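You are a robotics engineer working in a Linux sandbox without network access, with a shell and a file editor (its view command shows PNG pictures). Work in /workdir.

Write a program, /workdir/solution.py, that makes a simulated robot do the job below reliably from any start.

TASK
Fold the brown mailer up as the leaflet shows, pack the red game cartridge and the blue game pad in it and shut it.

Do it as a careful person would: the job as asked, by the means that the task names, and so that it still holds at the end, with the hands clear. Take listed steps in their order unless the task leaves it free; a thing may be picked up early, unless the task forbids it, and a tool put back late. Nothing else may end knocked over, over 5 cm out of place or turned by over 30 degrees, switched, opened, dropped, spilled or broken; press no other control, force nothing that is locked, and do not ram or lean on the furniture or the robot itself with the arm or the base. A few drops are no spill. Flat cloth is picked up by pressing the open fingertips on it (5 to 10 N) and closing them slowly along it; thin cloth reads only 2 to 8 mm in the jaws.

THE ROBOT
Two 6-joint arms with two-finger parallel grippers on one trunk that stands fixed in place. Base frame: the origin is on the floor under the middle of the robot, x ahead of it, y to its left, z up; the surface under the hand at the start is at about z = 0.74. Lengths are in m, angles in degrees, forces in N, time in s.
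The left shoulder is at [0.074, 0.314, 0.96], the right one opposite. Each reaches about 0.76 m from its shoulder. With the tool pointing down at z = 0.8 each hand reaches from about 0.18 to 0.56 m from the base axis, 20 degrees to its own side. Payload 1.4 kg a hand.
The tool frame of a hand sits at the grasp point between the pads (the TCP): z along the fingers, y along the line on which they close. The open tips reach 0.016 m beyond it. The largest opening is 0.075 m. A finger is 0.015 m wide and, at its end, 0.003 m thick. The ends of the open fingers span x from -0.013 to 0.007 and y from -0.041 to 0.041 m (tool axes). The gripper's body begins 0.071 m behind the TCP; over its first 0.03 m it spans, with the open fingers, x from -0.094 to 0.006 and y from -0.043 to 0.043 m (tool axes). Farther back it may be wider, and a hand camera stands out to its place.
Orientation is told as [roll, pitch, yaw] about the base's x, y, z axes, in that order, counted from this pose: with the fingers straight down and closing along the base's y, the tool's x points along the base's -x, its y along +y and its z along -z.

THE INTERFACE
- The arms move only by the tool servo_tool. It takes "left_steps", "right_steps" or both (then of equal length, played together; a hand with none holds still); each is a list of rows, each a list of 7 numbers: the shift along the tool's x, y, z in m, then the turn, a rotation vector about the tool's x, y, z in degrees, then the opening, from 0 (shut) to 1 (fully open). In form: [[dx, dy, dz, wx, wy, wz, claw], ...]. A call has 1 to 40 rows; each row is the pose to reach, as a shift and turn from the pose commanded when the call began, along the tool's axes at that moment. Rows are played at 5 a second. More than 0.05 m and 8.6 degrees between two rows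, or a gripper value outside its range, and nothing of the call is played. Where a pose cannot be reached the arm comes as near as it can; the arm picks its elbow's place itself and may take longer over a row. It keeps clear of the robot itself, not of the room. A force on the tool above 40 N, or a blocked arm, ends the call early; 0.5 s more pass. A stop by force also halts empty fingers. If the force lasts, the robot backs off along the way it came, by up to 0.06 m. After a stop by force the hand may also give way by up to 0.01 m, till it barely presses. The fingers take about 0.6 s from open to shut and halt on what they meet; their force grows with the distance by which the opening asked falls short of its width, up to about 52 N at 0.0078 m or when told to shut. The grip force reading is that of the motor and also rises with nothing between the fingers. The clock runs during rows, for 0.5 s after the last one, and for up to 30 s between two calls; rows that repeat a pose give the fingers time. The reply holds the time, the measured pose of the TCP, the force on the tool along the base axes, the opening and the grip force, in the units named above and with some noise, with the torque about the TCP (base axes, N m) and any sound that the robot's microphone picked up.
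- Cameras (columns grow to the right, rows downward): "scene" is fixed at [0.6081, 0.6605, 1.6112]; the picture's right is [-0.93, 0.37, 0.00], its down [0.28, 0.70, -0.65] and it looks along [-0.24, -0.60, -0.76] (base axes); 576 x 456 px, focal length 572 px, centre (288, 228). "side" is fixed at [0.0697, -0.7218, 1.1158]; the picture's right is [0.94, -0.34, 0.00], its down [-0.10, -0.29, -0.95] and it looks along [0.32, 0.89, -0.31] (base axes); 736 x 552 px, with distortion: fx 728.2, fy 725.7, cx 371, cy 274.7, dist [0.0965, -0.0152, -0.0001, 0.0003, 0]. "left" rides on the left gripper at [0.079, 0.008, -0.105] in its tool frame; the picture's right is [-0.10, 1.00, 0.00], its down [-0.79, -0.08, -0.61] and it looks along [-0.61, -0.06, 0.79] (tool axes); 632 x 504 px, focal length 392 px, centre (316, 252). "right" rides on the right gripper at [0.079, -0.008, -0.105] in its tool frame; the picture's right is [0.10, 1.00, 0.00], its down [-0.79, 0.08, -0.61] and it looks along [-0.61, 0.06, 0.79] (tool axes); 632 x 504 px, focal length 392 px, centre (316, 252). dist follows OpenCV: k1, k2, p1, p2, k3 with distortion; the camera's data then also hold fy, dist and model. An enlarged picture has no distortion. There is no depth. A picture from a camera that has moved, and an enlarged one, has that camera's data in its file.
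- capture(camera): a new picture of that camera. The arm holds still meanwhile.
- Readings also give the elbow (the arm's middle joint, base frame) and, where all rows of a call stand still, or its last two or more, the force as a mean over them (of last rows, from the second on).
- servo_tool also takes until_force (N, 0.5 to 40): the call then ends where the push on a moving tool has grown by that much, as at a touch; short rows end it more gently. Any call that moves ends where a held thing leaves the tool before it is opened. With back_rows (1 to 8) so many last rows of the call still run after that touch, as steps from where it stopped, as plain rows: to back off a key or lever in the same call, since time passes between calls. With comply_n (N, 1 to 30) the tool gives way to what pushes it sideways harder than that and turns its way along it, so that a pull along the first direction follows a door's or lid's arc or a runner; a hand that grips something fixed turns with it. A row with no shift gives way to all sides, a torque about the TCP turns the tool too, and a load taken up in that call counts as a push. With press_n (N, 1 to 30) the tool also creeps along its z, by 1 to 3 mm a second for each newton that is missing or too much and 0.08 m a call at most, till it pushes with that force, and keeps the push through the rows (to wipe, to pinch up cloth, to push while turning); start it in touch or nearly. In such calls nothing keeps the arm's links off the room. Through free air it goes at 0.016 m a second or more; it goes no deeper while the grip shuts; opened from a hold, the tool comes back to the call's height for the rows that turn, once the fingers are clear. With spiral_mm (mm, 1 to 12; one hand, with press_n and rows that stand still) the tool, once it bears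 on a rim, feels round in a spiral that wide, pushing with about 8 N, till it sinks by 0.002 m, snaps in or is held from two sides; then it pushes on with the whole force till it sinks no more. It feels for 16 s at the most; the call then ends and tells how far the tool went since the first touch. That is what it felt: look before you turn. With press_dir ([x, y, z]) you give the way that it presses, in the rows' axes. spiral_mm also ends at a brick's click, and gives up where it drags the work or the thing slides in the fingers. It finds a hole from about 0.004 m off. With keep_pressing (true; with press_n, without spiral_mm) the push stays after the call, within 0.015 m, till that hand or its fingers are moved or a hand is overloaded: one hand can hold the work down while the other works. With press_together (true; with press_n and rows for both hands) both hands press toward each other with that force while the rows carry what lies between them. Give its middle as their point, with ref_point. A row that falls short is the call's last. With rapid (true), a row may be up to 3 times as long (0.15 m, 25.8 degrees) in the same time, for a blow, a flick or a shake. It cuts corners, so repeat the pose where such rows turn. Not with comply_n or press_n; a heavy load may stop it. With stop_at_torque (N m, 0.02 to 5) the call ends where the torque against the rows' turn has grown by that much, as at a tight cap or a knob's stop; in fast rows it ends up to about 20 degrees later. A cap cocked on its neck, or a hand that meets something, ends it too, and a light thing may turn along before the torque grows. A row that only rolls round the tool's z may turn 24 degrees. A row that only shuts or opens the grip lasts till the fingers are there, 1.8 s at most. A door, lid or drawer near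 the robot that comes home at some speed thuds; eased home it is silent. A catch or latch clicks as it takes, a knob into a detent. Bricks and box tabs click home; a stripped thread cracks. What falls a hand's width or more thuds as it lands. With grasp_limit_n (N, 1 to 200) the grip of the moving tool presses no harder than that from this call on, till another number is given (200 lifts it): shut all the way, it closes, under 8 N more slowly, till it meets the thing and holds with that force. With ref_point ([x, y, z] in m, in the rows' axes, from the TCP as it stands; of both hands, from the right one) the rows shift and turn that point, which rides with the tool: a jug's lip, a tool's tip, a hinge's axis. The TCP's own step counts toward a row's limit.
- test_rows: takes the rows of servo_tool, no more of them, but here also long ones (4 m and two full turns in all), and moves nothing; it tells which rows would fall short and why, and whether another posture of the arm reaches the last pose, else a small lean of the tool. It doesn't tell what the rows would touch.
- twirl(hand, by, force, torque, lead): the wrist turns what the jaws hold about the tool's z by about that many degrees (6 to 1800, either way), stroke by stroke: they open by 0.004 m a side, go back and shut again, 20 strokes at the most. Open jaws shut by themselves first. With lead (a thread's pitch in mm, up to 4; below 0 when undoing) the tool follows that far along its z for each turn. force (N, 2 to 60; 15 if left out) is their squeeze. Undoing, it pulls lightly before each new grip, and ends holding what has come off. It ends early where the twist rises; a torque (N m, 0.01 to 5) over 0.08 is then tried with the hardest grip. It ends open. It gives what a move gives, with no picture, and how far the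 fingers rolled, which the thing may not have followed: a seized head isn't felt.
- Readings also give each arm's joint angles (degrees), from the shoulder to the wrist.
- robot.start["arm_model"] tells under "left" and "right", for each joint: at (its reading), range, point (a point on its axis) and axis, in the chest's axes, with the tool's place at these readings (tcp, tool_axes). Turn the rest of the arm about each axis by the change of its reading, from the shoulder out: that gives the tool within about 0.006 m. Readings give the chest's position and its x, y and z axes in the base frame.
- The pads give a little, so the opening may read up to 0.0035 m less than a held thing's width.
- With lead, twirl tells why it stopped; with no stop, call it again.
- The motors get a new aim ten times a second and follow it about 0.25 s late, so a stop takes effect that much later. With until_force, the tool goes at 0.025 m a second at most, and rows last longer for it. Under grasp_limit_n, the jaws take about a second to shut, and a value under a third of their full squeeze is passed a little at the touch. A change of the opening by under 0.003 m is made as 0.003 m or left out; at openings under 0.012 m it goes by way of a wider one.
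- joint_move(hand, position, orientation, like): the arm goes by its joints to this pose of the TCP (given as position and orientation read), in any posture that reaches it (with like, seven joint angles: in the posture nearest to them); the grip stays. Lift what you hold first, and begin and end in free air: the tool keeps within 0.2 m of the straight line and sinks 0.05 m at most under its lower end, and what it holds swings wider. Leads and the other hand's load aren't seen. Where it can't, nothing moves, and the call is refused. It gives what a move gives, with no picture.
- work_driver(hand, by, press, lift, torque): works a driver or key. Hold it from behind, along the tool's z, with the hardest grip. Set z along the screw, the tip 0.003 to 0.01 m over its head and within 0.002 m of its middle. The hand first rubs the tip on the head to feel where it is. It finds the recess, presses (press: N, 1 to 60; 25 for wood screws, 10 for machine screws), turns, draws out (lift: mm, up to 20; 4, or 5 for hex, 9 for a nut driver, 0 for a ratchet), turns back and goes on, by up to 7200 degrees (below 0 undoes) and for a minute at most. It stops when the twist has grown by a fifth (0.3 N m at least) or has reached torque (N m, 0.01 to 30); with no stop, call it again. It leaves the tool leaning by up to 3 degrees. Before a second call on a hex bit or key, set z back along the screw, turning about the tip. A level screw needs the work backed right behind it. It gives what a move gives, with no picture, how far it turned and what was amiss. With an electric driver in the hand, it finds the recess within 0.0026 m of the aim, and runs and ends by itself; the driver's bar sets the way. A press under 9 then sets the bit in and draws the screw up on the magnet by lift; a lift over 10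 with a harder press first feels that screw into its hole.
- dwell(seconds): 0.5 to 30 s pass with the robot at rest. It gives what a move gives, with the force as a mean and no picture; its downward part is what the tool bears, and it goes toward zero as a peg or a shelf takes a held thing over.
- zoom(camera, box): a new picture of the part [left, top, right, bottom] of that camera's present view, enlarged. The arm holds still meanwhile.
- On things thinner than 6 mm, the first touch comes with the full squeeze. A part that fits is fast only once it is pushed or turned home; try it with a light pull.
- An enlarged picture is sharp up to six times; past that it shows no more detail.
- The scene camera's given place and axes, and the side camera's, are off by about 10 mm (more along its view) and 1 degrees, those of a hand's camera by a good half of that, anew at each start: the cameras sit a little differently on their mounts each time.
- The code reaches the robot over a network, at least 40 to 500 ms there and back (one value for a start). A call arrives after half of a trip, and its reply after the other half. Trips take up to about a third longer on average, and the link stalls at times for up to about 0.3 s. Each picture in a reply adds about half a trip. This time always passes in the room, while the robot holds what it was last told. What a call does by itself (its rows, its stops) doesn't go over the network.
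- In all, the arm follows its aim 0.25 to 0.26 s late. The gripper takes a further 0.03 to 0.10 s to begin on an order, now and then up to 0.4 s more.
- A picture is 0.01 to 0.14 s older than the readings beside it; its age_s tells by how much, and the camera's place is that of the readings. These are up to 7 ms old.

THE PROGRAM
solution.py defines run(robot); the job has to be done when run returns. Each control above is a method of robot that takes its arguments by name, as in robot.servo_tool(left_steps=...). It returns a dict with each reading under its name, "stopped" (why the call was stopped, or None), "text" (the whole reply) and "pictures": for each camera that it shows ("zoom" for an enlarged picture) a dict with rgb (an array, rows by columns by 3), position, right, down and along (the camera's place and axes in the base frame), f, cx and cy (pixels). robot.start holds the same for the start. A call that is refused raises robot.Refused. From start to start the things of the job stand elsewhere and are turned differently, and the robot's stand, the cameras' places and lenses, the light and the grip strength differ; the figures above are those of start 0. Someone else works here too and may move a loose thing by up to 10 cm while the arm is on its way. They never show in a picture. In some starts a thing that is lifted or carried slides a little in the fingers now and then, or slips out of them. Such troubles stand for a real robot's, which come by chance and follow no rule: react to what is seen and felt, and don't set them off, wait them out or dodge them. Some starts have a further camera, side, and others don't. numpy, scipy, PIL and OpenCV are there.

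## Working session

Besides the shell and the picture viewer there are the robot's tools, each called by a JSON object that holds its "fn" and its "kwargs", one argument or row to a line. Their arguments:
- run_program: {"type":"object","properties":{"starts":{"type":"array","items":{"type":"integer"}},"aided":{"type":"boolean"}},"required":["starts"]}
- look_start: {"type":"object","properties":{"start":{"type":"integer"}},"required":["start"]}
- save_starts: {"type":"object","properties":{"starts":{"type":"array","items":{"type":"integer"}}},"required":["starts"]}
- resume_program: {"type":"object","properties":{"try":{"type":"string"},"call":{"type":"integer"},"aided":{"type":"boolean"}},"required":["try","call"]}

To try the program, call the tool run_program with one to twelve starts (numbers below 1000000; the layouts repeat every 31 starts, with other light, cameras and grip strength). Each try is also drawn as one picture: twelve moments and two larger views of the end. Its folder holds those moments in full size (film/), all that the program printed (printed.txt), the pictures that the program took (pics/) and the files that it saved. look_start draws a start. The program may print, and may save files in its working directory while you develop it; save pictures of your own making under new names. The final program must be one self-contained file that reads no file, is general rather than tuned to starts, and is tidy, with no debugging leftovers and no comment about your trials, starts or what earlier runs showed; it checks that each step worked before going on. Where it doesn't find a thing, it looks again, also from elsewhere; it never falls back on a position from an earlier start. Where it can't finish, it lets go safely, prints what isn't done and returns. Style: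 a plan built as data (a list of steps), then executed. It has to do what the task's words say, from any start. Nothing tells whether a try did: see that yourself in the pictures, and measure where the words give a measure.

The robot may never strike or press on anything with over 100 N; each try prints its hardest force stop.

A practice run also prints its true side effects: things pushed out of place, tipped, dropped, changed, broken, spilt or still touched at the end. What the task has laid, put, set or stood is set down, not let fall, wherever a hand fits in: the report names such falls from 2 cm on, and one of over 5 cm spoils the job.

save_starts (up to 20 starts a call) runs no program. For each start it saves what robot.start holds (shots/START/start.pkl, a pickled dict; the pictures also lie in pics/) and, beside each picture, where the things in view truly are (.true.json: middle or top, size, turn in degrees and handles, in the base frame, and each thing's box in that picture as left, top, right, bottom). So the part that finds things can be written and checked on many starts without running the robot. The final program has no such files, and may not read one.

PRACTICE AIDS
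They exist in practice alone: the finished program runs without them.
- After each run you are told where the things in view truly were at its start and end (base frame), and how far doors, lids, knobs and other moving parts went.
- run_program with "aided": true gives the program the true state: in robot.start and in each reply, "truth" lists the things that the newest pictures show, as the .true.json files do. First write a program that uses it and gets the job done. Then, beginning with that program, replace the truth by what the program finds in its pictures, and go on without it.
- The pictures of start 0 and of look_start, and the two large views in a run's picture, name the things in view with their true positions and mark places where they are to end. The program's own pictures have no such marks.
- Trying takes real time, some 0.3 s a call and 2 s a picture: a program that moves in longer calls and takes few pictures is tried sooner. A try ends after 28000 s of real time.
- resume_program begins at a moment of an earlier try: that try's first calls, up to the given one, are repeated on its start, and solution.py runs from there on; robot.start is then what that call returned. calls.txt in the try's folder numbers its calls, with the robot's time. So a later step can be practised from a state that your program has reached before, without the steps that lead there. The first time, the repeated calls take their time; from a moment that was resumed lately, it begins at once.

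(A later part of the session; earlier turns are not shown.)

```bash
cd /workdir && ls && wc -l src/* dev/*
```

```text
__pycache__
dev
pics
run.sh
runs
shots
solution.py
src
start0
   128 src/a_geom.py
   112 src/b_model.py
   246 src/c_see.py
   191 src/d_belief.py
   230 src/e_hands.py
   279 src/f_job.py
   383 src/g_fold.py
   127 src/h_pack.py
    90 src/i_shut.py
   105 src/j_plan.py
    16 src/z_run.py
     2 dev/build.sh
    15 dev/c1.py
    19 dev/c2.py
    35 dev/c3.py
    19 dev/c4.py
    32 dev/c5.py
    44 dev/c6.py
    21 dev/dbg.py
    32 dev/dry.py
    64 dev/dry2.py
    14 dev/e1.py
    18 dev/e2.py
     8 dev/e3.py
    17 dev/e4.py
    22 dev/e5.py
    26 dev/e6.py
    23 dev/e7.py
    21 dev/e8.py
     7 dev/ed.py
    38 dev/kin.py
    70 dev/lib0.py
     8 dev/lib1.py
     7 dev/mk.py
    52 dev/model.py
    13 dev/mont.py
     7 dev/off.py
    22 dev/opt.py
    16 dev/ov.py
    29 dev/rect.py
    15 dev/v1.py
    17 dev/v2.py
    14 dev/v3.py
    14 dev/v4.py
    15 dev/v5.py
    55 dev/vis.py
     6 dev/x0.py
    22 dev/x1.py
    23 dev/x2.py
     5 dev/x3.py
    18 dev/x4.py
    34 dev/x5.py
    15 dev/x6.py
    10 dev/x7.py
    75 dev/x7lib.py
     5 dev/x8.py
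   104 dev/x8lib.py
    27 dev/x9.py
    93 dev/xp.py
    91 dev/xq.py
     3 dev/y1.py
  3269 total
```

```bash
cd /workdir && cat src/a_geom.py src/b_model.py src/c_see.py
```

```text
import re
from collections import namedtuple
from operator import methodcaller as call

import cv2
import numpy as np
from scipy.optimize import least_squares
from scipy.sparse.csgraph import dijkstra
from scipy.spatial.transform import Rotation

# ---------------------------------------------------------------- geometry (mm, degrees)

TABLE = 740.0
HANDS = ("left", "right")
OTHER = {"left": "right", "right": "left"}
SIDE = {"left": 1, "right": -1}


def shift(x=0.0, y=0.0, z=0.0):
    m = np.eye(4)
    m[:3, 3] = x, y, z
    return m


def spin(axis, angle):
    """Turn about the x, y or z axis (0, 1, 2)."""
    m = np.eye(4)
    i, j = (axis + 1) % 3, (axis + 2) % 3
    m[i, i] = m[j, j] = cos(angle)
    m[j, i] = sin(angle)
    m[i, j] = -m[j, i]
    return m


def sin(angle):
    return np.sin(np.radians(angle))


def cos(angle):
    return np.cos(np.radians(angle))


def atan2(y, x):
    return np.degrees(np.arctan2(y, x))


def wrap(angle):
    return (angle + 180) % 360 - 180


def motion(v):
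    """Pose from a shift and a rotation vector."""
    m = shift(*v[:3])
    m[:3, :3] = cv2.Rodrigues(np.radians(np.asarray(v[3:6], float)))[0]
    return m


def twist(m):
    """Shift and rotation vector of a pose."""
    return np.r_[m[:3, 3], Rotation.from_matrix(m[:3, :3]).as_rotvec(degrees=True)]


def inverse(m):
    n = np.eye(4)
    n[:3, :3] = m[:3, :3].T
    n[:3, 3] = -m[:3, 3] @ m[:3, :3]
    return n


def place(m, points):
    return np.asarray(points, float) @ m[:3, :3].T + m[:3, 3]


def between(a, b, part):
    return a @ motion(twist(inverse(a) @ b) * part)


def unit(v):
    return v / (np.linalg.norm(v, axis=-1, keepdims=True) + 1e-12)


def norm(v):
    return np.linalg.norm(v, axis=-1)


# ---------------------------------------------------------------- the arms

LINKS = [((0, 0, 0), 2), ((20, 0, 0), 1), ((0, 0, 264), 1), ((245, 0, 60), 1), ((74, 0, 0), 2), ((0, 0, 0), 0)]
FLANGE = shift(166.3, 0, -44.1) @ spin(1, 90)
JOINT_LOW = np.array([-148, -88, -88, -88, -88, -118])
JOINT_HIGH = np.array([148, 118, 85, 88, 88, 118])
DOWN = spin(1, 180)


def arm_base(hand):
    return shift(60, 300 * SIDE[hand], 960)


def arm_frames(hand, q):
    """Frames of the six joints and of the tool."""
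    frames = [arm_base(hand)]
    for (offset, axis), angle in zip(LINKS, q):
        frames.append(frames[-1] @ shift(*offset) @ spin(axis, angle))
    return frames[1:] + [frames[-1] @ FLANGE]


def joints_for(hand, tool):
    """Joint angles for a tool pose, and the room left to the nearest limit (below 0: out of reach)."""
    wrist = inverse(arm_base(hand)) @ tool @ inverse(FLANGE)
    x, y, z = wrist[:3, 3]
    q1 = atan2(y, x)
    rest = spin(2, -q1) @ wrist
    q5 = atan2(rest[1, 0], np.hypot(rest[0, 0], rest[2, 0]))
    pitch = wrap(atan2(-rest[2, 0], rest[0, 0]) - 90) + 90
    roll = spin(2, -q5) @ spin(1, -pitch) @ rest
    r, h = np.hypot(x, y) - 20 - 74 * cos(pitch), z + 74 * sin(pitch)
    upper, fore, span = 264.0, np.hypot(245, 60), np.hypot(r, h)
    lift, bend = np.degrees(np.arccos(np.clip([(upper ** 2 + span ** 2 - fore ** 2) / (2 * upper * span),
                                               (span ** 2 - upper ** 2 - fore ** 2) / (2 * upper * fore)], -1, 1)))
    q2, q3 = atan2(r, h) - lift, bend - atan2(245, 60)
    q = np.array([q1, q2, q3, pitch - q2 - q3, q5, atan2(roll[2, 1], roll[1, 1])])
    return q, min((q - JOINT_LOW).min(), (JOINT_HIGH - q).min(), upper + fore - span)


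def read_pose(reply, hand):
    m = shift(*np.multiply(reply[hand + "_position"], 1000))
    m[:3, :3] = Rotation.from_euler("xyz", reply[hand + "_orientation"], degrees=True).as_matrix()
    return m @ DOWN
from a_geom import *

# ---------------------------------------------------------------- the mailer
# Mailer frame: origin under the middle of the base, x to the right, y toward the lid, z up.
# A panel is (parent, point on its crease, axis about which it folds in, outline on the flat blank).

CARD = 2.8


def _arc(x, y, radius, start, end):
    return [(x + radius * cos(a), y + radius * sin(a)) for a in np.linspace(start, end, 6)]


def _panels():
    panels = {
        "base": (None, (0, 0), (0, 0), [(-83.3, -49), (83.3, -49), (83.3, 49), (-83.3, 49)]),
        "front": ("base", (0, -49), (-1, 0),
                  [(80, -49), (-80, -49), (-80, -107), *_arc(0, -107, 11, 180, 0), (80, -107)]),
        "back": ("base", (0, 49), (1, 0), [(-80, 49), (80, 49), (80, 107), (-80, 107)]),
        "lid": ("back", (0, 107), (1, 0), [(-72, 107), (72, 107), (72, 201.4), (-72, 201.4)]),
        "flap": ("lid", (0, 201.4), (1, 0),
                 [(-67.5, 201.4), (67.5, 201.4), *_arc(45.5, 231, 22, 0, 90), *_arc(-45.5, 231, 22, 90, 180)])}
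    ear = [(80, 52), (121, 52), (124.5, 56), (124.5, 88.5), (100, 103.5), (80, 105)]
    right_half = {
        "back ear": ("back", 80, ear),
        "front ear": ("front", 80, [(x, -y) for x, y in ear[::-1]]),
        "outer wall": ("base", 83.3, [(83.3, -50), (141.3, -50), (141.3, 50), (83.3, 50)]),
        "wall top": ("outer wall", 141.3, [(141.3, -46), (148, -46), (148, 46), (141.3, 46)]),
        "inner wall": ("wall top", 148, [(148, -46), (202.5, -43), (202.5, -9), (204.6, -9),
                                         (204.6, 9), (202.5, 9), (202.5, 43), (148, 46)]),
        "wing": ("lid", 72, [(72, 109.6), (79.2, 110.4), (90.4, 115.4), (100.5, 123.5), (111.6, 135.6),
                             (120.5, 149.8), (120.5, 177.3), (72, 194.5)])}
    for sign, side in ((1, "right "), (-1, "left ")):
        for name, (parent, crease, outline) in right_half.items():
            panels[side + name] = (parent if parent in panels else side + parent, (sign * crease, 0), (0, -sign),
                                   [(sign * x, y) for x, y in outline[::sign]])
    return panels


PANELS = _panels()
PANEL = {name: i for i, name in enumerate(PANELS)}
CREASES = list(PANELS)[1:]
SLOTS = [[(s * 74.5, -10.5), (s * 74.5, 10.5), (s * 79, 10.5), (s * 79, -10.5)][::s] for s in (1, -1)]


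def panel_frames(angles):
    """For each panel, the pose that takes its place on the flat blank (mid-plane) into the mailer frame."""
    frames = [shift(z=CARD / 2)]
    for (parent, (x, y), axis, _), angle in zip(list(PANELS.values())[1:], angles):
        fold = spin(abs(axis[1]), angle * sum(axis))
        fold[:3, 3] = (x, y, 0) - fold[:3, :3] @ (x, y, 0)
        frames.append(frames[PANEL[parent]] @ fold)
    return np.array(frames)


def carried_by(crease):
    """Numbers of the panels that a crease turns."""
    return [PANEL[crease]] + [i for name, panel in PANELS.items() if panel[0] == crease for i in carried_by(name)]


def _panel_map():
    image = np.full((800, 880), -1, np.int8)
    for name, (*_, outline) in PANELS.items():
        cv2.fillPoly(image, [np.round((np.array(outline) + (220, 120)) * 32).astype(np.int32)], PANEL[name], shift=4)
    return image


PANEL_MAP = _panel_map()


def panel_at(points):
    """Number of the panel at points of the flat blank, or -1."""
    u = np.clip((points[..., 0] + 220.25) * 2, 0, 879).astype(int)
    v = np.clip((points[..., 1] + 120.25) * 2, 0, 799).astype(int)
    return PANEL_MAP[v, u]


def _rims(spacing=4.0):
    """Points along the panels' edges on both faces: panel, point, outward direction and neighbouring panel."""
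    rows = []
    for panel, outline in [(PANEL[name], p[3]) for name, p in PANELS.items()] + [(0, slot) for slot in SLOTS]:
        corners = np.array(outline, float)
        for a, b in zip(corners, np.roll(corners, -1, 0)):
            count = int(round(norm(b - a) / spacing))
            out = unit(b - a)[::-1] * (1, -1)
            for part in (np.arange(count) + 0.5) / max(count, 1):
                point = a + (b - a) * part
                beyond = -1 if outline in SLOTS else panel_at(point + 0.9 * out)
                rows += [(panel, *point, face * CARD / 2, *out, 0, beyond) for face in (1, -1)]
    rows = np.array(rows)
    return rows[:, 0].astype(int), rows[:, 1:4], rows[:, 4:7], rows[:, 7].astype(int)


RIM_PANEL, RIM_POINT, RIM_OUT, RIM_BEYOND = _rims()
CORNERS = [np.array([(x, y, face * CARD / 2) for x, y in panel[3] for face in (1, -1)]) for panel in PANELS.values()]

# The things to pack. Their tint is a sum of the logarithms of red, green and blue that is high on them alone.
# An item is laid aside up to some way from the middle of the table, and is packed at some level.
Item = namedtuple("Item", "name length width height rounding tint hand farthest level")
CARTRIDGE = Item("red game cartridge", 66, 54, 16, 3, (1, -1.7, 0.7), "left", 490, 0)
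PAD = Item("blue game pad", 92, 48, 16, 14, (-1.2, 0, 1.2), "right", 390, 16)


def item_corners(item):
    """Points round an item's foot and top, in its own frame: x along its length, origin under its middle."""
    x, y = item.length / 2 - item.rounding - 1, item.width / 2 - item.rounding - 1
    return np.array([(*point, z) for k, (sx, sy) in enumerate(((1, 1), (-1, 1), (-1, -1), (1, -1)))
                     for point in _arc(sx * x, sy * y, item.rounding, 90 * k, 90 * k + 90) for z in (0, item.height)])


def lying(x, y, yaw):
    return shift(x, y, TABLE) @ spin(2, yaw)
from b_model import *

# ---------------------------------------------------------------- seeing


def camera_pose(picture):
    """The camera's pose as the robot tells it."""
    u, _, v = np.linalg.svd(np.array([picture["right"], picture["down"], picture["along"]]).T)
    m = shift(*np.multiply(picture["position"], 1000))
    m[:3, :3] = u @ v
    return m


def pixels(picture, points):
    """Pixel places of points that are given in the camera's frame."""
    depth = np.maximum(points[..., 2:], 1.0)
    return points[..., :2] / depth * picture["f"] + (picture["cx"] - 0.5, picture["cy"] - 0.5)


def sample(image, where):
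    return cv2.remap(image, where.astype(np.float32), None, cv2.INTER_LINEAR, borderMode=cv2.BORDER_REPLICATE)


def ball_mask(picture, camera, balls, margin):
    """The part of a picture that is covered by balls."""
    mask = np.zeros(picture["rgb"].shape[:2], np.uint8)
    points = place(inverse(camera), balls[:, :3])
    for point, radius in zip(points, balls[:, 3]):
        if point[2] > 30 and norm(point[:2]) < 1.3 * point[2] + radius:
            cv2.circle(mask, pixels(picture, point).astype(int).tolist(), int((radius + margin) * picture["f"] / point[2]), 1, -1)
    return mask > 0


def grown(mask, size):
    return cv2.dilate(mask.astype(np.uint8), np.ones((2 * size + 1,) * 2)) > 0


def robot_mask(rgb):
    """The robot's hands and the floor: large, dark and without colour."""
    level = np.percentile(rgb.max(2), 85)
    dark = (rgb.max(2) < 0.42 * level) & (abs(rgb[..., 0] - rgb[..., 2]) < 0.2 * rgb[..., 0] + 3)
    return grown(~grown(~dark, 4), 9)


def silhouette(picture, views, scale=1):
    """The part of a picture that the mailer covers; views take its panels into the camera's frame."""
    mask = np.zeros(np.array(picture["rgb"].shape[:2]) // scale, np.float32)
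    for view, corners in zip(views, CORNERS):
        at = ((pixels(picture, place(view, corners)) + 0.5) / scale - 0.5).clip(-3000, 3000)
        cv2.fillConvexPoly(mask, cv2.convexHull(np.int32(at * 8)), 1, shift=3)
    return mask


def colour_cast(picture):
    """Logarithm of red over blue on the grey table, from a picture that shows much of it."""
    rgb = cv2.blur(picture["rgb"].astype(np.float32), (5, 5)) + 6
    level = rgb.max(2)
    return np.percentile(np.log(rgb[..., 0] / rgb[..., 2])[(level > 0.5 * np.percentile(level, 90)) & (level < 252)], 25)


class View:
    """A picture, the pose of its camera, and what its colours tell; arms marks where the robot is in front."""

    def __init__(self, picture, camera, cast, arms):
        self.picture, self.camera, self.arms = picture, camera, arms
        rgb = cv2.GaussianBlur(picture["rgb"].astype(np.float32), (0, 0), 0.9)
        self.logs = np.log(rgb + 6) - np.float32([cast / 2, 0, -cast / 2])
        self.shade = np.dstack([np.log(rgb.mean(2) + 12), 3 * (rgb[..., 0] - rgb[..., 2]) / (rgb[..., 0] + rgb[..., 2] + 24)])
        self.hidden = self.arms | robot_mask(rgb) | grown(self.tinted(CARTRIDGE) | self.tinted(PAD), 3)
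        self.card = np.clip((self.logs[..., 0] - self.logs[..., 2] - 0.2) / 0.12, -1, 1) * ~self.hidden

    def tinted(self, item, least=0.55):
        return self.logs @ item.tint > least

    def project(self, points):
        return pixels(self.picture, place(inverse(self.camera), points))

    def on_plane(self, at, z=TABLE):
        """The points of a level plane that show at pixels."""
        rays = np.c_[(at - (self.picture["cx"], self.picture["cy"]) + 0.5) / self.picture["f"], np.ones(len(at))] @ self.camera[:3, :3].T
        return self.camera[:3, 3] + rays * (z - self.camera[2, 3]) / np.minimum(rays[:, 2:], -0.05)

    def blobs(self, mask, reach):
        """The pixels of the largest parts of a mask that lie on the table in front of the robot."""
        _, labels, stats, middles = cv2.connectedComponentsWithStats(mask.astype(np.uint8))
        x, y, _ = self.on_plane(middles).T
        return [np.argwhere(labels == i)[:, ::-1] for i in np.argsort(-stats[:, 4])
                if i and stats[i, 4] > 60 and 150 < x[i] < 900 and abs(y[i]) < reach][:3]

    def find_item(self, item):
        """Pose of an item that lies on the table in view, or None. Glare on its top counts as part of it."""
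        ways, corners = np.array([(cos(a), sin(a)) for a in range(0, 360, 15)]).T, item_corners(item)
        for seed in self.blobs(self.tinted(item), 620):
            middle = self.on_plane(seed.mean(0)[None], TABLE + item.height / 2)[0]
            per_mm = self.picture["f"] / norm(middle - self.camera[:3, 3])
            near = np.zeros(self.card.shape, np.uint8)
            near = cv2.circle(near, seed.mean(0).astype(int).tolist(), int(item.length * per_mm), 1, -1) > 0
            glare = self.shade[..., 0] > np.percentile(self.shade[..., 0][near], 65) + 0.22
            labels = cv2.connectedComponents(np.uint8(~grown(~grown(near & (self.tinted(item, 0.25) | glare), 2), 2)))[1]
            blob = np.argwhere(labels == labels[seed[0, 1], seed[0, 0]])[:, ::-1]
            middle, extent = self.on_plane(blob.mean(0)[None], TABLE + item.height / 2)[0], (blob @ ways).max(0)
            misfit = lambda p: np.r_[(self.project(place(lying(*p[:3]), corners)) @ ways).max(0) + p[3] - extent, p[3]]
            fit = min((least_squares(misfit, (*middle[:2], yaw, 0), loss="cauchy") for yaw in (0, 45, 90, 135)), key=lambda fit: fit.cost)
            self.last = np.percentile(abs(fit.fun), 85) / per_mm, fit.x[3] / per_mm  # dev
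            self.fit = fit.x, blob  # dev
            if np.percentile(abs(fit.fun), 85) < 1 + 1.2 * per_mm and abs(fit.x[3]) < 1.5 + 1.5 * per_mm:
                return lying(*fit.x[:3])
        return None

    def find_mailer(self, frames, yaws):
        """Place and heading at which panels with these frames best cover the brown of the picture, or None."""
        card, blobs = cv2.resize(self.card, None, fx=0.25, fy=0.25, interpolation=cv2.INTER_AREA), self.blobs(self.card > 0, 450)
        if not blobs:
            return None
        cover = lambda p: silhouette(self.picture, inverse(self.camera) @ lying(*p) @ frames, 4)
        score = lambda p: (cover(p) * card).sum()

        def climb(pose, steps):
            for step in steps:
                for _ in range(6):
                    tried = pose + step * np.vstack([np.zeros(3), np.diag([1, 1, 0.4]), -np.diag([1, 1, 0.4])])
                    best = np.argmax([score(p) for p in tried])
                    pose = tried[best]
                    if not best:
                        break
            return pose

        middle = self.on_plane(blobs[0]).mean(0)
        offset = np.mean([place(frame, corners).mean(0) for frame, corners in zip(frames, CORNERS)], 0)
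        poses = sorted((climb(np.r_[(middle - place(spin(2, yaw), offset))[:2], yaw], [24]) for yaw in yaws), key=score)
        pose = max((climb(pose, (12, 6, 3)) for pose in poses[-3:]), key=score)
        mask = cover(pose)
        covered = mask[(blobs[0][:, 1] // 4).clip(0, len(mask) - 1), blobs[0][:, 0] // 4].mean()
        self.last = covered, score(pose) / (mask * abs(card)).sum(), score(pose) / mask.sum()  # dev
        return pose if covered > 0.85 and score(pose) > 0.6 * (mask * abs(card)).sum() and score(pose) > 0.35 * mask.sum() else None

    def table_edge(self):
        """How far from the robot the table begins: the place where the dark floor ends."""
        xs = np.arange(140, 460, 2.0)
        at = self.project(np.array([[(x, self.camera[1, 3] + y, TABLE) for y in range(-140, 141, 10)] for x in xs]))
        bright, free = sample(self.shade[..., 0], at), sample(np.float32(self.arms), at) < 0.5
        rise = np.array([np.percentile(np.r_[0, (far - near)[both]], 60) * (both.sum() > 6)
                         for near, far, both in zip(bright, bright[8:], free[:-8] & free[8:])])
        rise = np.convolve(rise, np.ones(5) / 5, "same")
        return xs[4 + rise.argmax()] if rise.max() > 0.45 else 165.0


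# Rim points in a picture: their numbers, places, normals and weights, and whether they are on the mailer's outline.
Edges = namedtuple("Edges", "rims at normal share outer")


def rim_points(views, rims, beside=0.0):
    """Rim points in the camera's frame, for one set of views or for several."""
    frames = views[..., RIM_PANEL[rims], :3, :]
    return np.einsum("...nij,nj->...ni", frames[..., :3], RIM_POINT[rims] + beside) + frames[..., 3]


def rims_in_view(picture, views, angles, hidden, rims):
    """Those of the rim points that show in the picture."""
    eyes = -np.einsum("pij,pi->pj", views[:, :3, :3], views[:, :3, 3])
    toward = unit(eyes[RIM_PANEL[rims]] - RIM_POINT[rims])
    face, cut = toward[:, 2] * np.sign(RIM_POINT[rims, 2]), (toward * RIM_OUT[rims]).sum(1)
    bend = np.abs(np.r_[0, angles])[np.maximum(RIM_PANEL, RIM_BEYOND)[rims]]
    rims = rims[np.where(RIM_BEYOND[rims] < 0, (face > 0.05) | (cut > 0.15), (bend > 35) & (RIM_POINT[rims, 2] < 0) & (face > 0.05))]
    points = rim_points(views, rims)
    at = pixels(picture, points)
    keep = (points[:, 2] > 50) & (at > 6).all(1) & (at < np.array(hidden.shape[::-1]) - 7).all(1)
    keep[keep] = ~hidden[at[keep, 1].astype(int), at[keep, 0].astype(int)]
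    rims, rays, panels = rims[keep], np.einsum("ni,pij->pnj", points[keep], views[:, :3, :3]), np.arange(len(views))[:, None]
    part = (np.array([-0.4, 0.4])[:, None, None] * CARD - eyes[:, None, 2]) / (rays[..., 2] + 1e-9)
    hit = panel_at(eyes[:, None] + part[..., None] * rays) == panels
    return rims[~(hit & (part > 0) & (part < 0.995) & (RIM_PANEL[rims] != panels)).any((0, 1))]


def edges_of(picture, rims, views, cover=None):
    """Edges of rim points. With the part that the mailer covers, normals on its outline point outward."""
    at = pixels(picture, rim_points(views, rims))
    along = pixels(picture, rim_points(views, rims, np.cross(RIM_OUT[rims], (0, 0, 1)))) - at
    normal, side = unit(along)[:, ::-1] * (1, -1), np.zeros(len(rims))
    if cover is not None:
        side = np.round(sample(cover, at[:, None] + normal[:, None] * [[-2], [2]]) @ (1, -1))
    return Edges(rims, at, normal * np.where(side < 0, -1, 1)[:, None], np.clip(norm(along) / 2, 0.1, 1), side != 0)


def edge_slopes(picture, edges, nudged):
    """How far each of the nudged views shifts the edges across, for a nudge of one."""
    return ((pixels(picture, rim_points(nudged, edges.rims)) - edges.at) * edges.normal).sum(2).T / 0.01


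def across(edges, offsets):
    return edges.at[:, None] + offsets[:, None] * edges.normal[:, None]


def edge_strength(view, edges, offsets):
    """For each point, how clearly (0 to 1) an edge runs along it at each offset across it."""
    spots = across(edges, np.arange(offsets[0] - 1, offsets[-1] + 1.01, 0.5))
    along = (edges.normal[:, ::-1] * (1, -1))[:, None]
    profile = sum(sample(view.shade, spots + k * along) for k in (-3, -1.5, 0, 1.5, 3)) / 5
    rise = norm(profile[:, 4:] - profile[:, :-4])
    return rise ** 2 / (rise ** 2 + 0.1 ** 2) * (sample(view.hidden.astype(np.float32), spots[:, 2:-2]) < 0.5)


def outline_strength(view, edges, offsets, width):
    """For each point, how clearly (0 to 1) card gives way to table at each offset across it."""
    n = int(2 * width)
    total = np.cumsum(sample(view.card, across(edges, np.arange(offsets[0] - n / 2, offsets[-1] + n / 2 + 0.01, 0.5))), axis=1)
    inside, outside = (total[:, n:-n] - total[:, :-2 * n]) / n, (total[:, 2 * n:] - total[:, n:-n]) / n
    return np.clip((inside - outside) / 2, 0, 1)


# Outline of one finger as its camera sees it, from the middle of its pad: ends, points, way out.
FINGER_EDGES = [((6, 2.85, 14), (6, 7.08, -10), 12, (0, 1, 0)), ((6.1, 8.99, -16), (6.1, 19.01, -40), 12, (0, 1, 0)),
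                ((-8, -0.17, 12), (-20.43, 0, -2), 8, (0, -1, 0)), ((-20.43, 0, -2), (-45.61, 1.75, -30), 12, (0, -1, 0)),
                ((6, 0.6, 15.9), (6, 1.8, 15.9), 3, (0, 0, 1))]
CAMERA_MOUNT = {hand: np.array([[-0.0977 * s, -0.7872, -0.6091, 79.4], [0.9952, -0.0772 * s, -0.0598 * s, 7.8 * s],
                                [0, -0.6118, 0.7909, -104.8], [0, 0, 0, 1]]) for hand, s in SIDE.items()}


def fit_mount(picture, hand, opening):
    """Where the hand's camera really sits on the tool, from the outline of the open fingers."""
    rows = [(np.add(a, (0, opening / 2, 0)) + np.subtract(b, a) * (k + 0.5) / n, unit(np.subtract(b, a)), out)
            for a, b, n, out in FINGER_EDGES for k in range(n)]
    points, along, out = (np.vstack([v, v * (1, -1, 1)]) for v in map(np.array, zip(*rows)))
    bright = cv2.GaussianBlur(np.log(picture["rgb"].max(2) + 25.0).astype(np.float32), (0, 0), 0.8)

    def seen(error, extra=0.0):
        return pixels(picture, place(inverse(CAMERA_MOUNT[hand] @ motion(error)), points + extra))

    error = np.zeros(6)
    normal = unit(seen(error, along) - seen(error))[:, ::-1] * (1, -1)
    normal *= np.sign((normal * (seen(error, out) - seen(error))).sum(1))[:, None]
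    slopes = np.array([seen(step) - seen(error) for step in np.eye(6)])
    grid = np.mgrid[-12:12.1:1, -12:12.1:1, -16:16.1:2].reshape(3, -1).T
    tried = seen(error) + np.einsum("gk,knc->gnc", grid, slopes[:3])
    score = np.clip(sample(bright, tried + 2.5 * normal) - sample(bright, tried - 2.5 * normal), -0.3, 0.3).sum(1)
    error[:3] = grid[score.argmax()]
    prior = np.diag(1 / np.array([8, 8, 10, 0.3, 0.3, 0.3]) ** 2)
    for reach in (7, 5, 3, 2, 2):
        offsets = np.arange(-reach, reach + 0.01, 0.25)
        spots = seen(error)[:, None] + offsets[:, None] * normal[:, None]
        rise = sample(bright, spots + 0.5 * normal[:, None]) - sample(bright, spots - 0.5 * normal[:, None])
        miss = offsets[rise.argmax(1)]
        weight = (rise.max(1) > 0.04) / (1 + (3 * miss / reach) ** 2) ** 2
        jac = np.array([((seen(error + step) - seen(error)) * normal).sum(1) for step in np.eye(6)]).T
        error = error + np.linalg.solve(jac.T * weight @ jac + prior, jac.T * weight @ miss - prior @ error)
    return CAMERA_MOUNT[hand] @ motion(error), np.mean((abs(miss) <= 0.75) & (weight > 0))
```

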